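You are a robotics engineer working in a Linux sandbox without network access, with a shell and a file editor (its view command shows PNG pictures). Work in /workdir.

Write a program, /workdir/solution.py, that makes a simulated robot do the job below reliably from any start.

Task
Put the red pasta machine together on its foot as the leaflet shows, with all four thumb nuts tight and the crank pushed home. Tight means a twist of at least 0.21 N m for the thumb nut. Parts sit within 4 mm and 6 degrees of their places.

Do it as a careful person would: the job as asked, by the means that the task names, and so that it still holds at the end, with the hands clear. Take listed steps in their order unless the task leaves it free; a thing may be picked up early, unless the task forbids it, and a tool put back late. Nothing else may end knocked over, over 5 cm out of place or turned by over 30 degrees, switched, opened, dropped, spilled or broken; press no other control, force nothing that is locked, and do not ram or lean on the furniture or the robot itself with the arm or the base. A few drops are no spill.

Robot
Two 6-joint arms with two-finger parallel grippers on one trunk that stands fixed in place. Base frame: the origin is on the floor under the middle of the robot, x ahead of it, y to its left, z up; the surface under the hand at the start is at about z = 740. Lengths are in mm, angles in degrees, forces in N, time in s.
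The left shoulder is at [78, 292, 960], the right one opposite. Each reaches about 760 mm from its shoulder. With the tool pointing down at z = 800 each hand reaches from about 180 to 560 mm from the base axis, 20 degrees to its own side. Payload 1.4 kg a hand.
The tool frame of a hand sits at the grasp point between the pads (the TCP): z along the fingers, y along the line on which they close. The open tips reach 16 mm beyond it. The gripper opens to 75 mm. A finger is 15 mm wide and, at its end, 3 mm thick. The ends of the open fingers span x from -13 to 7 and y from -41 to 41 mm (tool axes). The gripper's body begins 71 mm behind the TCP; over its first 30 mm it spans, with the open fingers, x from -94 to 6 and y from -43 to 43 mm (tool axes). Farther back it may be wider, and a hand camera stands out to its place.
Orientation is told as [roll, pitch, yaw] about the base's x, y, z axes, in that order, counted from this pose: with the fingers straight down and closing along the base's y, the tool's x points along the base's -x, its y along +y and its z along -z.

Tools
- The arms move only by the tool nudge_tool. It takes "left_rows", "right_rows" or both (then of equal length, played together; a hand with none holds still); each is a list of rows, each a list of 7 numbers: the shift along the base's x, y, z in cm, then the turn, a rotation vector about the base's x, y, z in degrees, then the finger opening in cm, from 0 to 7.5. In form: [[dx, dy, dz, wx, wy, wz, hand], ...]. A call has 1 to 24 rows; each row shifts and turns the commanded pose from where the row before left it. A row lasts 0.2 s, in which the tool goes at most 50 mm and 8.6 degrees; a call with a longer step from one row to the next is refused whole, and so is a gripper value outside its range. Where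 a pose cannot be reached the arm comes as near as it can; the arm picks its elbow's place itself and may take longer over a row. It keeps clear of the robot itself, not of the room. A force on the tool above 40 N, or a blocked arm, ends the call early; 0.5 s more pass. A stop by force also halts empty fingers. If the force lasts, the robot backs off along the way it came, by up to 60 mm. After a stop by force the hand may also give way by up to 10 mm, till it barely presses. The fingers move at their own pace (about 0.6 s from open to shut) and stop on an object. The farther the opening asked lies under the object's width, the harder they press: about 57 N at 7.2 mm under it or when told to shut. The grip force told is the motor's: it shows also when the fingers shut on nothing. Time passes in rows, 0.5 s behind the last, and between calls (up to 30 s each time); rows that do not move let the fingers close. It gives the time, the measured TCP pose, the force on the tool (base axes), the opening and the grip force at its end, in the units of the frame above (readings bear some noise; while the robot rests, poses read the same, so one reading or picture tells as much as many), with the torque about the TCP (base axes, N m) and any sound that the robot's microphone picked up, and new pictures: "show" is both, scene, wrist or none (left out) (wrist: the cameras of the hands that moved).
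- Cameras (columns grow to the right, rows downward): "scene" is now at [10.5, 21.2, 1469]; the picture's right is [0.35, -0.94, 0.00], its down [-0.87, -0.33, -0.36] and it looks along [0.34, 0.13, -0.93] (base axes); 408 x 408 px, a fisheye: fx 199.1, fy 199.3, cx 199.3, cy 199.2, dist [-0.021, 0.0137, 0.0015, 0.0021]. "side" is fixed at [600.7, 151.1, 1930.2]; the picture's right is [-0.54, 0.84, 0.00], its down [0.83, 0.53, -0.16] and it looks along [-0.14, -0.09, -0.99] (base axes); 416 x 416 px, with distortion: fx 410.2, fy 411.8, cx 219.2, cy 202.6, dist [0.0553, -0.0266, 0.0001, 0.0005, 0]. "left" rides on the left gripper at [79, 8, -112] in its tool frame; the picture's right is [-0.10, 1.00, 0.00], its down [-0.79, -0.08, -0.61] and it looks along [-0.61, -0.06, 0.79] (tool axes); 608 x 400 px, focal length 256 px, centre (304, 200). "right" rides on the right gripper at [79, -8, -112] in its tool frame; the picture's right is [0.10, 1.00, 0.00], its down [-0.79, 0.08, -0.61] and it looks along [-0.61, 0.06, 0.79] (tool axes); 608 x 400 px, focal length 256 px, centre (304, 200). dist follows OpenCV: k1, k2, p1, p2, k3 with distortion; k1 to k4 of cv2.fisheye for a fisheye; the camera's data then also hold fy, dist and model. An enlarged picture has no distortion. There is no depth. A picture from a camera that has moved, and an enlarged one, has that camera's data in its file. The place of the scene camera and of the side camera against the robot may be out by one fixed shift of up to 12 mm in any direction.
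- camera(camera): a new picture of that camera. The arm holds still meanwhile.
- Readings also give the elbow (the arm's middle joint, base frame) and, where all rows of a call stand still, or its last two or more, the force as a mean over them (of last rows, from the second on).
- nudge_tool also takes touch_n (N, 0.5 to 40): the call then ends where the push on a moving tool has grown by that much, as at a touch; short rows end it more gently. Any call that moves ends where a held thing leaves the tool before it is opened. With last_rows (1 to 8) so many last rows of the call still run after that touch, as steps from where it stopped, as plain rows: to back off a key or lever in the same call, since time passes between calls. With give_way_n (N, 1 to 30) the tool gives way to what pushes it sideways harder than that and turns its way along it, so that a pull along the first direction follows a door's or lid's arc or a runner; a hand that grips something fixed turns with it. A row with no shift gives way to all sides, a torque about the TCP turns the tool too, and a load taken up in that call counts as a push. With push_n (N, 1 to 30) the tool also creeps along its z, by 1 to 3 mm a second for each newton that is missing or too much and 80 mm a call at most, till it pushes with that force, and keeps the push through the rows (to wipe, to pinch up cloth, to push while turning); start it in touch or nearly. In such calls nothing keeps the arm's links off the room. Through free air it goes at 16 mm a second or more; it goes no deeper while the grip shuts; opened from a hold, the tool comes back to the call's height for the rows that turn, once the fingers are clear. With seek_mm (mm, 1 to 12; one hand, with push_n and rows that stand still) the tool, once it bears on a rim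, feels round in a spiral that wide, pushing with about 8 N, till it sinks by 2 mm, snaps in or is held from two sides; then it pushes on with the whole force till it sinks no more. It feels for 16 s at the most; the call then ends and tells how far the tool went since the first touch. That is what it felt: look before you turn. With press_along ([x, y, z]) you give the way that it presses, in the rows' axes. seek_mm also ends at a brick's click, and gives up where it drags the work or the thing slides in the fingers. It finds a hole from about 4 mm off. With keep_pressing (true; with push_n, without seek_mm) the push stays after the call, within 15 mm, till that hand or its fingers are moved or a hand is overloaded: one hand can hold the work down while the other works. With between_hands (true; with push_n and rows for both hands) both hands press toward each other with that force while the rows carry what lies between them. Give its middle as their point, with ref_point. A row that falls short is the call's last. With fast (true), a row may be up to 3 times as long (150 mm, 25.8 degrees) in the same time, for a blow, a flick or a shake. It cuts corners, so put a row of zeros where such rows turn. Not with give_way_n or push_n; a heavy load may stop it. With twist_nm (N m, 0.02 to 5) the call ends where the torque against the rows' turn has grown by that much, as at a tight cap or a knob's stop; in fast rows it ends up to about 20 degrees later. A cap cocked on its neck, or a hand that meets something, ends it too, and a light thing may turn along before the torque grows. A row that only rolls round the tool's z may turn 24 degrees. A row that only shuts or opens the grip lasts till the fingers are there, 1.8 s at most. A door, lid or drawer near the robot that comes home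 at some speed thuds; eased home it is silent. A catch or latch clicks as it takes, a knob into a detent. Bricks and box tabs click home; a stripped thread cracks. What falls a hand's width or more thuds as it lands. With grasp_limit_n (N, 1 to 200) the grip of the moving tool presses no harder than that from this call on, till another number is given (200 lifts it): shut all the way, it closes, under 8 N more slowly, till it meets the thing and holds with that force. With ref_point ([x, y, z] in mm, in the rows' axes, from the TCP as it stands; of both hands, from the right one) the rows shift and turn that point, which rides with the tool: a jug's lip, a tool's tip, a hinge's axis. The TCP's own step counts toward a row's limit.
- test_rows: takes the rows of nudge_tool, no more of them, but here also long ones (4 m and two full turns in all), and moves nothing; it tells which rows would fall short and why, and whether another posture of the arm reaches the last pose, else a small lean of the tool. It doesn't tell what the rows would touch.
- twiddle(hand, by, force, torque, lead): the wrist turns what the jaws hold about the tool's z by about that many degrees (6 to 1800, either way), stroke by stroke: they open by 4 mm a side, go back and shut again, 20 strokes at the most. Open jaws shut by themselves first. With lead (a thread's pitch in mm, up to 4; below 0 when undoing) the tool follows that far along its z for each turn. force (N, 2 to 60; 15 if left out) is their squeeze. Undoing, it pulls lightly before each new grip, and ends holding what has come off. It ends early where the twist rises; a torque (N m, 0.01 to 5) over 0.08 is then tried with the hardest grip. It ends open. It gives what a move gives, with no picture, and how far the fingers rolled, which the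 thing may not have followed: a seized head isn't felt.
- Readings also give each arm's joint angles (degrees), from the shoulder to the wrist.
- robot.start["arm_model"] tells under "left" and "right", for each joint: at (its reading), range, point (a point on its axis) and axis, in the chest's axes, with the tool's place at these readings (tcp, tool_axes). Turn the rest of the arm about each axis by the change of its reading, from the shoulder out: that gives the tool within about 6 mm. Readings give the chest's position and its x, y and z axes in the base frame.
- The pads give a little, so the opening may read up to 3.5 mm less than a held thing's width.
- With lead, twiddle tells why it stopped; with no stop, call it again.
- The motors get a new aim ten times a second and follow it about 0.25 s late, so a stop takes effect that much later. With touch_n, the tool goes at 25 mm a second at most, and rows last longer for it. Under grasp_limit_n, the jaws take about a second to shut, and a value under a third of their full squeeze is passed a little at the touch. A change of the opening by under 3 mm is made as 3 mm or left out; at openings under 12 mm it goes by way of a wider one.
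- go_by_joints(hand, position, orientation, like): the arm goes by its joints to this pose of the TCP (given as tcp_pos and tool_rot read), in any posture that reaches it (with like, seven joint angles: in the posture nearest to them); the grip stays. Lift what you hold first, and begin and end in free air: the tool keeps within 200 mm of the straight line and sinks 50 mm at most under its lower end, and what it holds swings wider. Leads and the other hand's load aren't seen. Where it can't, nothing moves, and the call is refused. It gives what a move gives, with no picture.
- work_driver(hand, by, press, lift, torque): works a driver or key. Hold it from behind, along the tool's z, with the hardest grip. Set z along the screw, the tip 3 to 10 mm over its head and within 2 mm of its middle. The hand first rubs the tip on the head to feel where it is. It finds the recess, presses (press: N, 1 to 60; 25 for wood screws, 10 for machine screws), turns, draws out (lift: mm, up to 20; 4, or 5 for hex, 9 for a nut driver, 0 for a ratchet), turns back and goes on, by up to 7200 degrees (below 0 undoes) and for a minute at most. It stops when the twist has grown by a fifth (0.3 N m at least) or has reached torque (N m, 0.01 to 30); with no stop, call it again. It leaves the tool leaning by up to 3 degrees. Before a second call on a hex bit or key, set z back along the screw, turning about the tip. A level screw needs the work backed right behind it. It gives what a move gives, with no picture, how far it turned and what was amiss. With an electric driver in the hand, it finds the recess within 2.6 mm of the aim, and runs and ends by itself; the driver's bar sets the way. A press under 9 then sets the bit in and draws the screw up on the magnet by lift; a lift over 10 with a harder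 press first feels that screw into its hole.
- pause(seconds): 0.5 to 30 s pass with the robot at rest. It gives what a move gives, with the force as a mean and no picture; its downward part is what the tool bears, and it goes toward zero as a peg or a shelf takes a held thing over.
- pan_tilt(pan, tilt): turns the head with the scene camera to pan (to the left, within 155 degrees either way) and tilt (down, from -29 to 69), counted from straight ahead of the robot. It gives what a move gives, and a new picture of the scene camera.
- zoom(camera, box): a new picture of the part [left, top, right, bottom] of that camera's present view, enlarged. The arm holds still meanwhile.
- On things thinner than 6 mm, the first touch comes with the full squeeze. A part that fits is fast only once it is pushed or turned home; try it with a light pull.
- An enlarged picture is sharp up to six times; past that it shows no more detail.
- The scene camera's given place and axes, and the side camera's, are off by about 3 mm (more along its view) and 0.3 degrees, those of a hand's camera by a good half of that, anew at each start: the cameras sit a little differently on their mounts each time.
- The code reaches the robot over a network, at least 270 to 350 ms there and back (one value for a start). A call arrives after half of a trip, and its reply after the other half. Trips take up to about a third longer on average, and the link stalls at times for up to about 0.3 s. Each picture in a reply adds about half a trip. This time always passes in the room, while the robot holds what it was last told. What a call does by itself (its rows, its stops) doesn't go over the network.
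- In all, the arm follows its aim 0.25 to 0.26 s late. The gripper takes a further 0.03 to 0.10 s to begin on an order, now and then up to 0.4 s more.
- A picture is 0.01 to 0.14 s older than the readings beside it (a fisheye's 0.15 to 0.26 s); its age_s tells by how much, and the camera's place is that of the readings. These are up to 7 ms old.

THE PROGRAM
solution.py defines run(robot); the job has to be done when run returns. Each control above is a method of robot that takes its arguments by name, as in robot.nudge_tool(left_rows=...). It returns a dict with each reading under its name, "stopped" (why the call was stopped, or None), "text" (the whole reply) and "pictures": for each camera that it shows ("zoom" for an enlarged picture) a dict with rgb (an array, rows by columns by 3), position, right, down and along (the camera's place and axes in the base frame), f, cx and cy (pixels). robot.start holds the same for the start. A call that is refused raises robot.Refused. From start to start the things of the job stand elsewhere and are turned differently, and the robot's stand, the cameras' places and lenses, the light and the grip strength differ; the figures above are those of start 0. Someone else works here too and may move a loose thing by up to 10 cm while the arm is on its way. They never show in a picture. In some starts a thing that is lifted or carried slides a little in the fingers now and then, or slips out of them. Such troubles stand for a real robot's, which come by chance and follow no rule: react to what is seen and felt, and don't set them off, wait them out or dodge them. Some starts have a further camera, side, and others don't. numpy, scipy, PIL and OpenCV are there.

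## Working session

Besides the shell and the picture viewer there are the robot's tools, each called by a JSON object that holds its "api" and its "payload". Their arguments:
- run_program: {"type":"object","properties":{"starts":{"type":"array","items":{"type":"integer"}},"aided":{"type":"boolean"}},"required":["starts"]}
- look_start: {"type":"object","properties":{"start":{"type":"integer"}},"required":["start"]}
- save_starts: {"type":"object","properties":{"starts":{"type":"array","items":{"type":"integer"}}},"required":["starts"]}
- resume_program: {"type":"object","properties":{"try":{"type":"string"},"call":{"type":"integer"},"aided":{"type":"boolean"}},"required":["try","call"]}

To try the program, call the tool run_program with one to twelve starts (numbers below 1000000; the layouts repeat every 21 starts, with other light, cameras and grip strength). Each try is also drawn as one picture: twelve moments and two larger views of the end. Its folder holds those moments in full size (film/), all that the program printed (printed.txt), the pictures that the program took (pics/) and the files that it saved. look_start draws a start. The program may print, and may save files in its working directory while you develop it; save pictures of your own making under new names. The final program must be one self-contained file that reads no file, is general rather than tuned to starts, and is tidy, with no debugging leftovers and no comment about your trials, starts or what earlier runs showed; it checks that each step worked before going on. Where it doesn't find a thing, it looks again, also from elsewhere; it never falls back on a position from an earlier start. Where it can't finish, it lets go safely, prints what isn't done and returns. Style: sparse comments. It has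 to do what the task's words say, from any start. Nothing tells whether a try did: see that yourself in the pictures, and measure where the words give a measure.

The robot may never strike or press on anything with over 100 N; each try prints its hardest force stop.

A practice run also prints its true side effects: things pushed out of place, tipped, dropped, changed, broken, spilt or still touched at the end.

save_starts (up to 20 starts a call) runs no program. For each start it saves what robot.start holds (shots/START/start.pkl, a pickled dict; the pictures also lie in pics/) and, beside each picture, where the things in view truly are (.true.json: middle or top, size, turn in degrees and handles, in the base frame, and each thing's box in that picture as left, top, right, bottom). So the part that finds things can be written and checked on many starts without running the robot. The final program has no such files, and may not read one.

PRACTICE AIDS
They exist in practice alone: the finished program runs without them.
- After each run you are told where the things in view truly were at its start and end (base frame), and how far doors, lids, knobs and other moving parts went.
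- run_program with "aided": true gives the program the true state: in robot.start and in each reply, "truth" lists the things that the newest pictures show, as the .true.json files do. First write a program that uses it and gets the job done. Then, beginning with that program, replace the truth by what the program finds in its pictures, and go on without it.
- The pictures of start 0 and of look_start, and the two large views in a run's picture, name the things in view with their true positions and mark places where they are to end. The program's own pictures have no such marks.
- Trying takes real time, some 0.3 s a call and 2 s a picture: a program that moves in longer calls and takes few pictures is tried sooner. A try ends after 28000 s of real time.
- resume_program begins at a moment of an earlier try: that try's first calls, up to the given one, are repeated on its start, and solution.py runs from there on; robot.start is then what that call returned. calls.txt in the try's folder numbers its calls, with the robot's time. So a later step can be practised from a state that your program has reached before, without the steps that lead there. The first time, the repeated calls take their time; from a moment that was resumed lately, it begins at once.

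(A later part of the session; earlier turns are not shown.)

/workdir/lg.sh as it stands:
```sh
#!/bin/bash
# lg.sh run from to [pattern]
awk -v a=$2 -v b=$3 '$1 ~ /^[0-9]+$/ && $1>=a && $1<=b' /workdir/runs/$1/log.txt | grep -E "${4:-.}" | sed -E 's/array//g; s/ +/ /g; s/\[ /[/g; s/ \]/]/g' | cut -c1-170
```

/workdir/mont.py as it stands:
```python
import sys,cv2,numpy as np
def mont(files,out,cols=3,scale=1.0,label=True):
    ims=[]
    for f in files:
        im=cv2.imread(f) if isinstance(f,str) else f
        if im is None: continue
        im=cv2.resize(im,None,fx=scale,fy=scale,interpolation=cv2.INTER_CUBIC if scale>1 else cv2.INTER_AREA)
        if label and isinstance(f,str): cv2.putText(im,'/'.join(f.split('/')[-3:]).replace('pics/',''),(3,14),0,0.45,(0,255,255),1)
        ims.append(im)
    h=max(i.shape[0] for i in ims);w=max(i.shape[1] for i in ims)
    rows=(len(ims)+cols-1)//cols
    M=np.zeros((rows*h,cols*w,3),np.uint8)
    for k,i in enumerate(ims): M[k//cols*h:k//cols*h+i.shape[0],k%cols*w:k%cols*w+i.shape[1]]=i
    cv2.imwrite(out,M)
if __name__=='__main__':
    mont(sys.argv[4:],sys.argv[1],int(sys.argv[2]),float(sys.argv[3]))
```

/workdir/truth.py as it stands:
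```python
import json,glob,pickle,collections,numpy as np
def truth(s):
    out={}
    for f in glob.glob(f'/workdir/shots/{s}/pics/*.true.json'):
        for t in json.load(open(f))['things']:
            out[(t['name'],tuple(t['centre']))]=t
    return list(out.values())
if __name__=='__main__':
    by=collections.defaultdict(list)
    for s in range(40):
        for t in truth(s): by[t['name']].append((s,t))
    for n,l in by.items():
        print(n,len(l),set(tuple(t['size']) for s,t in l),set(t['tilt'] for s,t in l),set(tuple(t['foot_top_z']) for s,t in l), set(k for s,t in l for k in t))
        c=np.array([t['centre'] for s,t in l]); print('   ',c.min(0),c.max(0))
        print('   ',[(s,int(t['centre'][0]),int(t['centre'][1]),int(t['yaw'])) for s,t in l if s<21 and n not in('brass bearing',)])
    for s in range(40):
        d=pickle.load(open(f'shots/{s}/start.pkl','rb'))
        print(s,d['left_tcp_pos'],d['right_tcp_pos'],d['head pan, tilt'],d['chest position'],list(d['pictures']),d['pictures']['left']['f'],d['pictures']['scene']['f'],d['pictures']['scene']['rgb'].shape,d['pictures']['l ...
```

{"api": "run_program", "payload": {"starts": [1,4,13,20]}}

```text
start 1: the program ran to its end; ended at 360 s after 178 calls; force stops 0; side effects: none; picture: runs/014_start1/film.png
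truly, at the start (base frame, mm): dial side frame middle [535.0, 146.0, 771.0], turned 53.0 degrees; crank side frame middle [673.0, -126.0, 771.0], turned 91.0 degrees; dough chute middle [353.0, 65.0, 758.0], turned -5.0 degrees; scraper middle [420.0, -238.0, 755.0], turned -97.0 degrees; steel roller middle [300.0, -356.0, 758.0], turned 89.0 degrees; yoke middle [529.0, 265.0, 760.0], turned 98.0 degrees; scraper middle [490.0, -287.0, 753.0], turned -62.0 degrees; steel roller middle [373.0, -232.0, 760.0], turned -97.0 degrees; yoke middle [552.0, 345.0, 760.0], turned -66.0 degrees; brass bearing middle [375.0, 414.0, 755.0], turned -71.0 degrees; brass bearing middle [530.0, 468.0, 755.0], turned -51.0 degrees; brass bearing middle [315.0, 162.0, 755.0], turned -176.0 degrees; brass bearing middle [470.0, 420.0, 755.0], turned -119.0 degrees; hopper middle [373.0, 273.0, 758.0], turned -87.0 degrees; crank middle [431.0, -453.0, 750.0], turned -95.0 degrees; thumb nut middle [542.0, -163.0, 748.0], turned 79.0 degrees
truly, at the end (base frame, mm): dial side frame middle [515.0, 93.0, 819.0], turned -90.0 degrees; crank side frame middle [514.0, -93.0, 819.0], turned -90.0 degrees; dough chute middle [333.0, 23.0, 758.0], turned -90.0 degrees; scraper middle [420.0, -238.0, 755.0], turned -97.0 degrees; steel roller middle [300.0, -356.0, 758.0], turned 89.0 degrees; yoke middle [529.0, 265.0, 760.0], turned 98.0 degrees; scraper middle [490.0, -287.0, 753.0], turned -62.0 degrees; steel roller middle [373.0, -232.0, 760.0], turned -97.0 degrees; yoke middle [552.0, 345.0, 760.0], turned -66.0 degrees; brass bearing middle [375.0, 414.0, 755.0], turned -71.0 degrees; brass bearing middle [530.0, 468.0, 755.0], turned -51.0 degrees; brass bearing middle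 [315.0, 162.0, 755.0], turned -176.0 degrees; brass bearing middle [470.0, 420.0, 755.0], turned -119.0 degrees; hopper middle [373.0, 273.0, 758.0], turned -87.0 degrees; crank middle [431.0, -453.0, 750.0], turned -95.0 degrees; thumb nut middle [542.0, -163.0, 748.0], turned 79.0 degrees
<run_path>.Trouble: stopped in row 5 (right hand): the held thing left the tool; the commanded pose 
left 17 calls 178 sim 359 real 499

start 4: the program ran to its end; ended at 404 s after 207 calls; force stops 1, the hardest at 40 N; side effects: none; picture: runs/014_start4/film.png
truly, at the start (base frame, mm): dial side frame middle [459.0, 165.0, 771.0], turned -177.0 degrees; crank side frame middle [563.0, -275.0, 771.0], turned -98.0 degrees; dough chute middle [349.0, 84.0, 758.0], turned 70.0 degrees; scraper middle [588.0, -173.0, 747.0], turned -29.0 degrees; steel roller middle [281.0, -128.0, 752.0], turned 92.0 degrees; yoke middle [465.0, 520.0, 760.0], turned 101.0 degrees; scraper middle [566.0, -415.0, 747.0], turned 6.0 degrees; steel roller middle [388.0, -250.0, 760.0], turned -90.0 degrees; yoke middle [561.0, 145.0, 760.0], turned 73.0 degrees; brass bearing middle [608.0, 325.0, 755.0], turned -67.0 degrees; brass bearing middle [479.0, 434.0, 755.0], turned -173.0 degrees; brass bearing middle [498.0, 265.0, 755.0], turned -33.0 degrees; brass bearing middle [531.0, 404.0, 755.0], turned 25.0 degrees; hopper middle [367.0, 366.0, 758.0], turned -83.0 degrees; crank middle [366.0, -426.0, 750.0], turned -77.0 degrees; thumb nut middle [571.0, -352.0, 748.0], turned 6.0 degrees
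truly, at the end (base frame, mm): dial side frame middle [516.0, 93.0, 819.0], turned -90.0 degrees; crank side frame middle [515.0, -93.0, 819.0], turned -90.0 degrees; dough chute middle [349.0, 84.0, 758.0], turned 70.0 degrees; scraper middle [588.0, -173.0, 747.0], turned -29.0 degrees; steel roller middle [281.0, -128.0, 752.0], turned 92.0 degrees; yoke middle [465.0, 520.0, 760.0], turned 101.0 degrees; scraper middle [566.0, -415.0, 747.0], turned 6.0 degrees; steel roller middle [388.0, -250.0, 760.0], turned -90.0 degrees; yoke middle [561.0, 145.0, 760.0], turned 73.0 degrees; brass bearing middle [608.0, 325.0, 755.0], turned -67.0 degrees; brass bearing middle [479.0, 434.0, 755.0], turned -173.0 degrees; brass bearing middle [498.0, 265.0, 755.0], turned -33.0 degrees; brass bearing middle [531.0, 404.0, 755.0], turned 25.0 degrees; hopper middle [367.0, 366.0, 758.0], turned -83.0 degrees; crank middle [366.0, -426.0, 750.0], turned -77.0 degrees; thumb nut middle [571.0, -352.0, 748.0], turned 6.0 degrees
<run_path>.Trouble: stopped in row 4 (left hand): the force on the tool passed its limit at 40 N (th
left 17 calls 207 sim 403 real 627

start 13: the program ran to its end; ended at 156 s after 80 calls; force stops 0; side effects: pm side crank on the floor; picture: runs/014_start13/film.png
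truly, at the start (base frame, mm): dial side frame middle [517.0, 290.0, 771.0], turned -60.0 degrees; crank side frame middle [695.0, -206.0, 771.0], turned 178.0 degrees; dough chute middle [386.0, 119.0, 758.0], turned -83.0 degrees; scraper middle [641.0, -64.0, 747.0], turned -125.0 degrees; steel roller middle [311.0, -162.0, 760.0], turned -93.0 degrees; yoke middle [458.0, 604.0, 760.0], turned -53.0 degrees; scraper middle [497.0, -203.0, 753.0], turned -8.0 degrees; steel roller middle [364.0, -165.0, 760.0], turned -93.0 degrees; yoke middle [641.0, 576.0, 760.0], turned -79.0 degrees; brass bearing middle [399.0, 472.0, 755.0], turned -94.0 degrees; brass bearing middle [443.0, 379.0, 755.0], turned -48.0 degrees; brass bearing middle [300.0, 137.0, 755.0], turned -36.0 degrees; brass bearing middle [417.0, 343.0, 755.0], turned 93.0 degrees; hopper middle [323.0, 354.0, 758.0], turned 85.0 degrees; crank middle [431.0, -355.0, 750.0], turned -83.0 degrees; thumb nut middle [675.0, -336.0, 748.0], turned -56.0 degrees
truly, at the end (base frame, mm): dial side frame middle [515.0, 194.0, 819.0], turned -90.0 degrees; crank side frame middle [248.0, -323.0, 17.0], turned 20.0 degrees; dough chute middle [386.0, 119.0, 758.0], turned -83.0 degrees; scraper middle [641.0, -64.0, 747.0], turned -125.0 degrees; steel roller middle [311.0, -162.0, 760.0], turned -93.0 degrees; yoke middle [458.0, 604.0, 760.0], turned -53.0 degrees; scraper middle [497.0, -203.0, 753.0], turned -8.0 degrees; steel roller middle [364.0, -165.0, 760.0], turned -93.0 degrees; yoke middle [641.0, 576.0, 760.0], turned -79.0 degrees; brass bearing middle [399.0, 472.0, 755.0], turned -94.0 degrees; brass bearing middle [443.0, 379.0, 755.0], turned -48.0 degrees; brass bearing middle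 [300.0, 137.0, 755.0], turned -36.0 degrees; brass bearing middle [417.0, 343.0, 755.0], turned 93.0 degrees; hopper middle [323.0, 354.0, 758.0], turned 85.0 degrees; crank middle [431.0, -355.0, 750.0], turned -83.0 degrees; thumb nut middle [675.0, -336.0, 748.0], turned -56.0 degrees
RecursionError: maximum recursion depth exceeded
left 18 calls 80 sim 156 real 216

start 20: the program ran to its end; ended at 585 s after 302 calls; force stops 0; side effects: pm chute is still touched; picture: runs/014_start20/film.png
truly, at the start (base frame, mm): dial side frame middle [562.0, 214.0, 771.0], turned -82.0 degrees; crank side frame middle [625.0, 14.0, 771.0], turned 7.0 degrees; dough chute middle [363.0, 23.0, 758.0], turned -101.0 degrees; scraper middle [435.0, -200.0, 755.0], turned -90.0 degrees; steel roller middle [335.0, -200.0, 760.0], turned -90.0 degrees; yoke middle [511.0, 520.0, 760.0], turned -19.0 degrees; scraper middle [645.0, -82.0, 747.0], turned -168.0 degrees; steel roller middle [388.0, -200.0, 760.0], turned -90.0 degrees; yoke middle [323.0, 241.0, 760.0], turned -171.0 degrees; brass bearing middle [476.0, 401.0, 755.0], turned -71.0 degrees; brass bearing middle [602.0, 370.0, 755.0], turned 43.0 degrees; brass bearing middle [585.0, 442.0, 755.0], turned 105.0 degrees; brass bearing middle [350.0, 371.0, 755.0], turned -89.0 degrees; hopper middle [520.0, 308.0, 758.0], turned -178.0 degrees; crank middle [440.0, -401.0, 750.0], turned -91.0 degrees; thumb nut middle [531.0, -439.0, 748.0], turned -143.0 degrees
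truly, at the end (base frame, mm): dial side frame middle [516.0, 143.0, 819.0], turned -90.0 degrees; crank side frame middle [516.0, -43.0, 819.0], turned -90.0 degrees; dough chute middle [512.0, 57.0, 864.0], turned -88.0 degrees; scraper middle [435.0, -200.0, 755.0], turned -90.0 degrees; steel roller middle [335.0, -200.0, 760.0], turned -90.0 degrees; yoke middle [511.0, 520.0, 760.0], turned -19.0 degrees; scraper middle [645.0, -82.0, 747.0], turned -168.0 degrees; steel roller middle [388.0, -200.0, 760.0], turned -90.0 degrees; yoke middle [323.0, 241.0, 760.0], turned -171.0 degrees; brass bearing middle [476.0, 401.0, 755.0], turned -71.0 degrees; brass bearing middle [602.0, 370.0, 755.0], turned 43.0 degrees; brass bearing middle [585.0, 442.0, 755.0], turned 105.0 degrees; brass bearing middle [350.0, 371.0, 755.0], turned -89.0 degrees; hopper middle [520.0, 308.0, 758.0], turned -178.0 degrees; crank middle [440.0, -401.0, 750.0], turned -91.0 degrees; thumb nut middle [531.0, -439.0, 748.0], turned -143.0 degrees
<run_path>.Trouble: the chute is not seen in the hand
left 17 calls 302 sim 584 real 857
```

```bash
cd /workdir; P='==|gate|sink|stuck|seat|seek|TEXT|TROUB|LOST|width|set down'; ./lg.sh 014_start1 90 999 "$P" | tail -14; echo; ./lg.sh 014_start4 0 999 "$P" | cut -c1-230 | grep -v sink| tail -22; echo; ./lg.sh 014_start13 55 999 | tail -16; echo; ./lg.sh 014_start20 130 999 "$P" | grep -v sink | tail -22
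```

```text
 117 243 seat [-0.27 -0.32 0.37 -0.13 -0.02 -0.35] q 0.87 n 1112
 117 243 == chute left from [360.41 67.6 757.81] to [519.95 1.76 792.] cost 8.7 final 1 rough 0 gap 9 lean 36 36 pinch [0. 1.76 12.43] [1. 0. 0.]
 128 266 width 50.9 of 52.0
 134 280 set down at [5.35 -3.32 4.91 -2.47 1.41 0.13]
 136 284 == chute right from [335.79 -2.56 757.75] to [519.95 1.76 792.] cost 8.2 final 1 rough 0 gap 9 lean 36 36 pinch [0. -1.76 12.43] [-1. -0. -0.]
 139 293 LOST the chute is gone
 151 306 == chute right from [390.6 42.98 757.82] to [330. 25. 740.] cost 14.5 final 0 rough 0 gap 3 lean 0 0 pinch [0. 0. 13.] [-1. -0. -0.]
 152 318 TEXT None ['left_mean force: [-0.31, 0.61, -0.24]', 'right_mean force: [-3.11, -3.33, 0.16]']
 162 332 width 51.3 of 52.0
 168 342 set down at [3.71 2.36 4.22 0.51 -0.64 -0.24]
 170 346 == chute right from [333.51 27.2 757.75] to [519.95 1.76 792.] cost 8.2 final 1 rough 0 gap 9 lean 36 36 pinch [0. -1.76 12.43] [-1. -0. -0.]
 177 358 width 51.7 of 52.0
 178 359 TEXT stopped in row 5 (right hand): the held thing left the tool; the commanded pose is now the measured one ['stopped in row 5 (right hand): the held thing left
 178 359 TROUBLE stopped in row 5 (right hand): the held thing left the tool; the commanded pose is now the measured one

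 50 109 stuck at [-0.43 0.78 -100.72 -0.29 -1.24 0.51]
 68 139 gate: at [12.22 -2.02 0.83 0.75 1.58 0.67]
 71 144 stuck at [12.45 -0.17 2.09 -0.65 -3.68 -0.16]
 89 171 gate: at [19.93 -7.4 -1.71 0.67 1.86 0.41]
 92 194 TEXT None ['left_mean force: [0.43, -0.54, 3.38]', 'right_mean force: [-0.1, -0.06, -0.05]', 'the left tool went since the first touch: [1.1, 0.3, -4.5]']
 92 194 seek: at [18.36 -0.75 -6.17 0.05 -6.91 -0.03] time_s: 194.2
 96 202 stuck at [21.65 1.08 -3.58 -0.19 -6.48 1.2]
 114 229 gate: at [-1.07 -0.61 1.9 -2.76 -5.68 -0.32]
 117 234 stuck at [-0.65 0.04 -1.07 -0.48 -0.82 0.16]
 135 261 gate: at [-1.08 -1.34 1.71 -2.66 -4.79 -0.05]
 138 282 TEXT None ['left_mean force: [-0.55, 0.89, 4.64]', 'right_mean force: [-0.01, -0.07, 0.03]', 'the left tool went since the first touch: [-0.9, 0.4, 0.1]']
 138 282 seek: at [-1.02 1.09 -1.52 -1.17 -1.6 0.28] time_s: 282.1
 139 282 stuck at [-0.75 -0.94 -0.3 -1.16 -1.81 0.11]
 157 309 gate: at [-0.37 0.07 -19.82 -0.29 1.81 -0.33]
 163 319 seat [1.88 -0.17 -0.9 -0.26 -1.09 0.19] q 0.86 n 957
 163 319 == crank frame right from [558.9 -278.46 768.68] to [509.09 -89.14 788.] cost 3.5 final 1 rough 0 gap 9 lean 18 18 pinch [16. 0. 47.] [-0. -1. -0.]
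 177 351 width 22.0 of 22.0
 192 374 gate: at [0.87 0.59 -9.19 -0.06 0.26 -0.37]
 199 386 seat [0.47 -0.29 -0.04 -0.21 -0.37 -0.19] q 0.87 n 1062
 199 386 == chute left from [346.26 83.04 757.79] to [509.88 -2.15 792.] cost 11.4 final 1 rough 0 gap 9 lean 27 27 pinch [0. 21.36 12.67] [1. 0. 0.]
 207 403 TEXT stopped in row 4 (left hand): the force on the tool passed its limit at 40 N (the readings are from after the stop); the commanded pose is now the measured 
 207 403 TROUBLE stopped in row 4 (left hand): the force on the tool passed its limit at 40 N (the readings are from after the stop); the commanded pose is now the measur

 70 127 load [1.18 -0.39 -0.63 1.43 -8.58 0.55] q 0.81 n 2087
 72 136 TEXT None ["right hand out of reach, approached as far as the arm can: row 13 (row 13: the arm would meet the robot's body; short by 17.0 mm and 0.0 degrees)"]
 72 136 travel right 38 rows; miss [-0.63 -3.64 -0.32 3.96 -0.64 -0.65] [0.04 -6.18 20.3] bias [0.17 -0.05 0.36 -0.31 0.1 0.11]
 73 136 load [0.02 -0.02 -0.07 -0.03 0.08 -0.05] q 0.80 n 2033
 74 138 TEXT None ["right hand out of reach, approached as far as the arm can: row 1 (row 1: the arm would meet the robot's body; short by 8.0 mm and 1.0 degrees)"]
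 75 143 TEXT None ["right hand out of reach, approached as far as the arm can: row 19 (row 19: the arm would meet the robot's body; short by 3.0 mm and 0.0 degrees)"]
 75 143 set down at [-7.01 -18.59 46.61 -2.06 1.23 -0.73]
 76 144 TEXT None ['heard: thud']
 77 147 CHECKPOINT 18
 77 147 == crank frame left from [298.66 7.6 771.] to [519.56 11.38 788.] cost 4.5 final 1 rough 0 gap 9 lean 27 27 pinch [16. 0. 47.] [-0. -1. -0.]
 78 151 travel right 13 rows; miss [-3.34 5.25 -14.43 9.58 0.83 -3.48] [1.22 -15.88 45.95] bias [0.59 0.25 1.26 -1.21 -0.25 0.26]
 79 156 travel left 16 rows; miss [-0.29 -0.11 -0.09 0.14 -0.14 -0.1] [1.32 0.78 1.01] bias [-0.04 -0.33 0.06 -0.2 -0.09 -0.]
 80 156 spot [(([1.87, 2.14, 0.16, 2.15, 0.38, 3.62]), 'agree -1.00 q 0.23 shown 0.95')]
 80 156 LOST the crank frame is gone
 80 156 Traceback (most recent call last):
 80 156 CHECKPOINT 18

 167 327 width 21.9 of 33.4243937589506
 174 343 set down at [6.76 -3.09 4.76 -1.04 -1.82 0.11]
 176 347 == crank frame right from [410.79 -477.53 771.] to [523.55 -36.91 788.] cost 3.8 final 1 rough 0 gap 9 lean 27 27 pinch [0. 0. 54.] [-0. -1. -0.]
 178 350 LOST the crank frame is gone
 190 362 == crank frame right from [407.82 -492.01 768.78] to [523.55 -36.91 788.] cost 3.8 final 1 rough 0 gap 9 lean 27 27 pinch [0. 0. 54.] [-0. -1. -0.]
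 197 381 width 21.9 of 22.0
 218 414 gate: at [-0.38 -0.04 -0.64 -0.46 1.32 -0.11]
 221 436 TEXT None ['left_mean force: [0.18, 0.04, -0.22]', 'right_mean force: [-0.06, -0.43, 1.84]', 'the right tool went since the first touch: [3.1, 2.0, -75.8]']
 221 436 seek: at [-0.33 2.43 -77.92 -1.14 0.66 0.12] time_s: 436.1
 226 444 seat [1.98 0.08 -0.94 -0.17 -0.79 0.01] q 0.88 n 1101
 226 444 == chute left from [373.15 23.61 757.89] to [523.75 50.09 792.] cost 6.7 final 1 rough 0 gap 9 lean 27 27 pinch [0. 1.36 12.67] [1. 0. 0.]
 237 467 width 51.3 of 52.0
 244 482 set down at [4.68 2.79 3.17 0.84 -0.85 0.33]
 246 486 == chute left from [384.42 502.53 757.75] to [380. 500. 740.] cost 9.9 final 0 rough 0 gap 9 lean 0 0 pinch [0. 0. 13.] [1. 0. 0.]
 256 502 width 51.8 of 52.0
 262 515 set down at [-0.44 -0.61 4.53 -0.77 0.99 0.05]
 264 519 == chute left from [379.87 499.63 757.75] to [523.75 50.09 792.] cost 6.7 final 1 rough 0 gap 9 lean 27 27 pinch [0. 1.36 12.67] [1. 0. 0.]
 273 534 width 51.8 of 52.0
 296 572 gate: at [1.35 4.16 3.44 -1.36 -3.16 0.18]
 299 580 TEXT stopped in row 2 (left hand): it sank and bears again, or is held from two sides; the commanded pose is now the measured one ['left_mean force: [4.08, -2.04
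 299 580 seek: at [2.99 1.13 -5.13 -0.35 -1.04 0.28] time_s: 580.4
 302 584 TROUBLE the chute is not seen in the hand
```

```bash
cd /workdir; ./lg.sh 014_start4 40 58 | cut -c1-130; ./lg.sh 014_start4 199 207 | cut -c1-140; python mont.py v/a.png 3 0.85 $(ls runs/014_start4/n/*.jpg | tail -2) $(ls runs/014_start1/n/*.jpg | tail -1) $(ls runs/014_start20/n/*.jpg | tail -4 | sed -n '1p;4p') runs/014_start13/film/05*
```

```text
 40 75 pulse [0. 0. 0. 0. 0. 0.36] got [0.02 0.03 -0.02 -0.09 -0.03 0.43]
 40 75 aim [0.58 -0.41 6.21 -0.09 0.32 0.53] miss 0.8 down 0.72
 41 75 anchor [-0.46 -0.17 0.2 0.05 -0.05 0.03] q 0.80 n 2182
 41 75 load [-0.28 -0.11 0.09 -0.01 -0.04 0.06] q 0.87 n 1171
 41 75 aim [0.38 0.05 6.22 -0.12 0.38 0.61] miss 1.0 down 0.72
 42 77 pulse [0. 0. 0. 0. 0. -0.14] got [-0.02 0.04 -0.02 -0.09 -0.01 -0.35]
 42 77 aim [0.86 0.1 6.13 -0.06 0.33 0.3] miss 0.8 down 0.71
 43 79 pulse [0. 1.41 0. 0. 0. 0.] got [-0.05 0.87 -0.06 0.03 -0.08 -0.04]
 43 79 gate: at [0.03 0.7 -0.97 0.28 1.12 0.3]
 44 81 sink: at [-0.45 0.2 103.53 -0.44 -0.59 0.05] force 1.0 [-0.1 0.2 0.5]
 45 83 sink: at [-0.09 1.04 102.77 -0.22 -0.19 0.12] force 4.0 [-2.7 -0.2 1.1]
 46 103 TEXT None ['left_mean force: [0.13, -0.53, 1.88]', 'right_mean force: [-0.17, -0.03, -0.24]', 'the left tool went since th
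 46 103 seek: at [1.96 1. -101.97 0.09 0.39 0.01] time_s: 103.4
 47 105 sink: at [2.56 0.4 3.76 -0.37 -0.97 -0.01] force 1.0 [1.8 -1.1 -3.4]
 48 107 sink: at [1.96 -0.06 3.09 -0.36 -0.87 -0.11] force 4.0 [-1.5 0. -2.7]
 49 109 sink: at [1.77 0.41 2.53 -0.36 -0.77 -0.01] force 7.0 [1.6 -3. 0.4]
 50 109 anchor [1.7 0.34 -1.74 0.21 0.01 -0.23] q 0.77 n 2909
 50 109 load [-0.29 0.18 0.36 0.19 -0.45 0.33] q 0.87 n 701
 50 109 stuck at [-0.43 0.78 -100.72 -0.29 -1.24 0.51]
 52 115 anchor [-0.74 2.48 0.62 0.14 0.14 0.48] q 0.80 n 2340
 52 115 load [0.27 -0.02 -0.08 -0.17 -0.03 -0.04] q 0.87 n 1028
 52 115 aim [15.6 -4.1 22.25 -1.54 -3.58 -0.72] miss 14.3 down 2.11
 53 117 pulse [0. 1.41 0. 2.69 -0.68 0.96] got [-0.08 0.51 -0.99 1.34 -0.02 0.35]
 53 117 aim [13.18 -2.16 21.64 -1.27 -2.8 -0.29] miss 11.4 down 2.17
 54 119 pulse [0. 1.47 0. 2.04 -0.86 0.56] got [-0.02 1.04 -0.79 1.16 -0.01 0.55]
 54 119 aim [10.07 -0.57 15.54 -0.8 -1.52 0.26] miss 8.4 down 1.62
 55 121 pulse [0.44 0.92 0. 1.42 0. 0.25] got [0.15 1.29 -1.92 1.56 0.39 0.17]
 55 121 aim [9.23 0.13 13.26 -0.09 -0.86 0.4] miss 7.7 down 1.37
 56 121 anchor [-0.45 0.37 0.42 0.08 -0.03 0.05] q 0.80 n 2293
 56 121 load [-0.28 -0.04 0.19 0.08 -0.08 0.12] q 0.86 n 1098
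 56 121 aim [10.86 -0.13 14.77 -0.23 -1.25 0.48] miss 9.2 down 1.50
 57 123 pulse [0. 0.8 0. 1.48 -1.15 -0.13] got [-0.06 0.56 -0.63 1.11 -0.78 -0.37]
 57 123 aim [6.54 -0.52 11.94 -0.3 0.01 -0.01] miss 5.0 down 1.29
 58 125 pulse [0. 0. 0. 0.81 -0.54 0.18] got [-0.01 -0.06 -1.3 0.63 -0.19 0.38]
 58 125 aim [8.34 -2.24 18.78 -0.9 -0.55 0.32] miss 6.1 down 2.05
 199 386 anchor [-1. 0.35 -1.73 -0.25 0.08 0.5] q 0.74 n 4583
 199 386 seat [0.47 -0.29 -0.04 -0.21 -0.37 -0.19] q 0.87 n 1062
 199 386 CHECKPOINT 17
 199 386 == chute left from [346.26 83.04 757.79] to [509.88 -2.15 792.] cost 11.4 final 1 rough 0 gap 9 lean 27 27 pinch [0. 21.36 12.67] [
 200 392 travel right 16 rows; miss [0.31 -0.27 0.34 -0.06 0.38 0.19] [-1.06 0.18 -0.76] bias [-0.07 -0.46 0.02 -0.07 -0.06 0.]
 201 396 travel left 13 rows; miss [-1.22 0.37 2.46 -4.42 -2.32 -1.82] [-0.05 0.9 -13.64] bias [0.33 -0.98 -0.46 0.52 0.11 0.41]
 202 396 spot [(([-7.86, -0.81, 5.46, 0.62, 2.68, -0.26]), 'agree 0.90 q 0.82 shown 1.00')]
 204 398 spot [(([-0.77, -0.76, -0.56, 0.12, -0.18, -0.29]), 'agree 0.85 q 0.77 shown 0.99')]
 205 400 pulse [0.94 -1.64 0. 0.49 1.11 0.75] got [0.39 -1.89 0.77 -2.1 0.15 0.01]
 206 402 pulse [0.47 -0.27 0. 1.75 0.85 0.49] got [0.41 -0.42 1.15 -0.65 0.17 0.5]
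 206 402 at 14 miss in tool [3.92 -1.44 2.34 2.03 2.35 -0.8]
 207 403 TEXT stopped in row 4 (left hand): the force on the tool passed its limit at 40 N (the readings are from after the stop); the comma
 207 403 TROUBLE stopped in row 4 (left hand): the force on the tool passed its limit at 40 N (the readings are from after the stop); the co
 207 403 Traceback (most recent call last):
 207 403 CHECKPOINT 17
```

View /workdir/v/a.png

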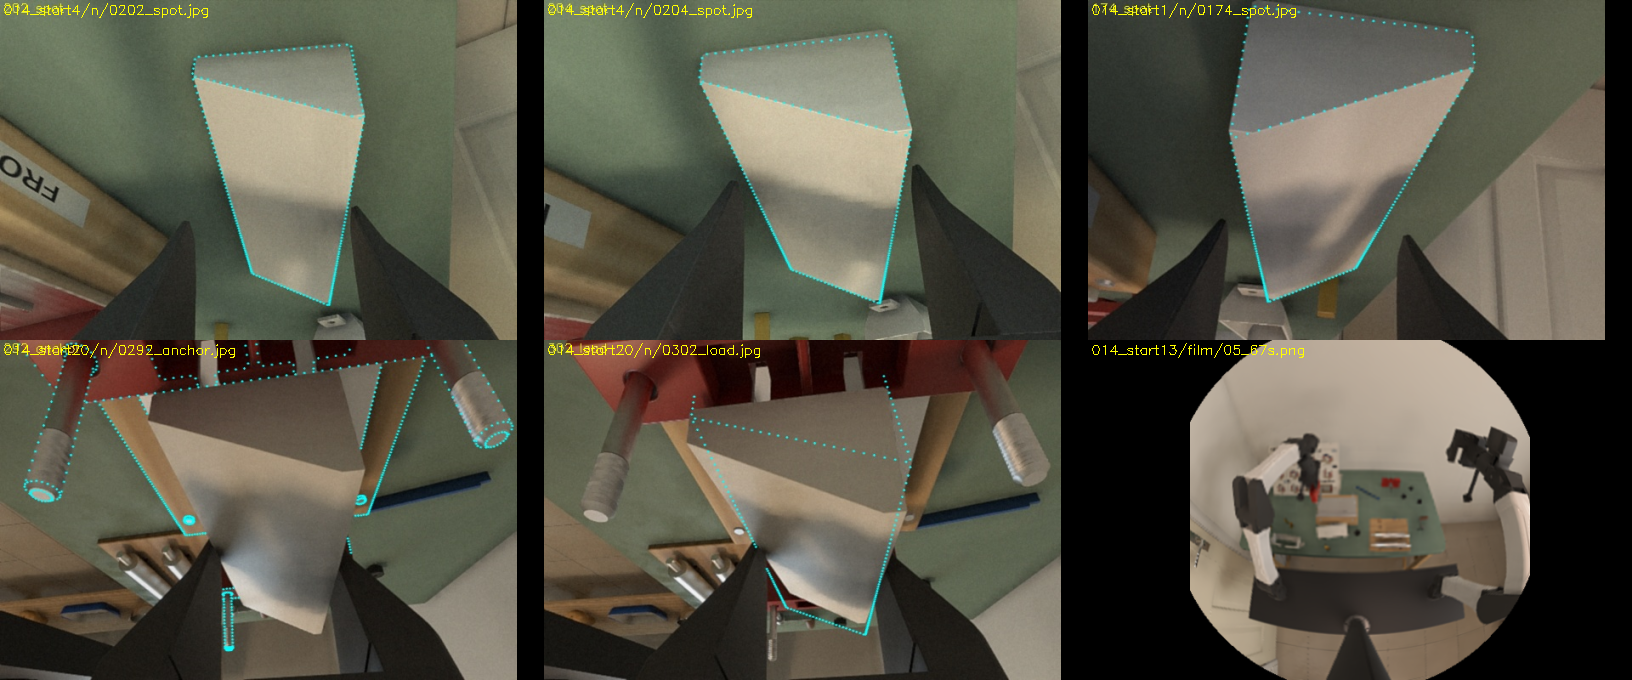

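```bash
cd /workdir && ls && wc -l src/*.py dev.py lib.py
```

```text
b1.py
base0.py
base1.py
bundle.py
dev.py
dev0.py
e7.py
e9.py
ed.py
err.pkl
err1.py
err2.py
err3.py
err3f.py
err4.py
fit0.py
fit1.py
fit2.py
fit3.py
fit4.py
fm.py
footfit.pkl
footfit2.pkl
fr1.py
fr2.py
fr3.py
g1.py
g2.py
kin.py
kin0.py
lg.sh
lib.py
mk.sh
models0.py
mont.py
pics
runs
setup.json
shots
solution.py
src
st.py
start0
sv
t.py
t_cal.py
t_plan.py
t_survey.py
truth.py
v
   100 src/a_math.py
    92 src/b_shapes.py
   115 src/c_parts.py
   282 src/d_arm.py
   206 src/e_view.py
   241 src/f_bench.py
   359 src/g_plan.py
   140 src/h_eyes.py
   190 src/i_hands.py
    75 src/j_job.py
    81 dev.py
    43 lib.py
  1924 total
```

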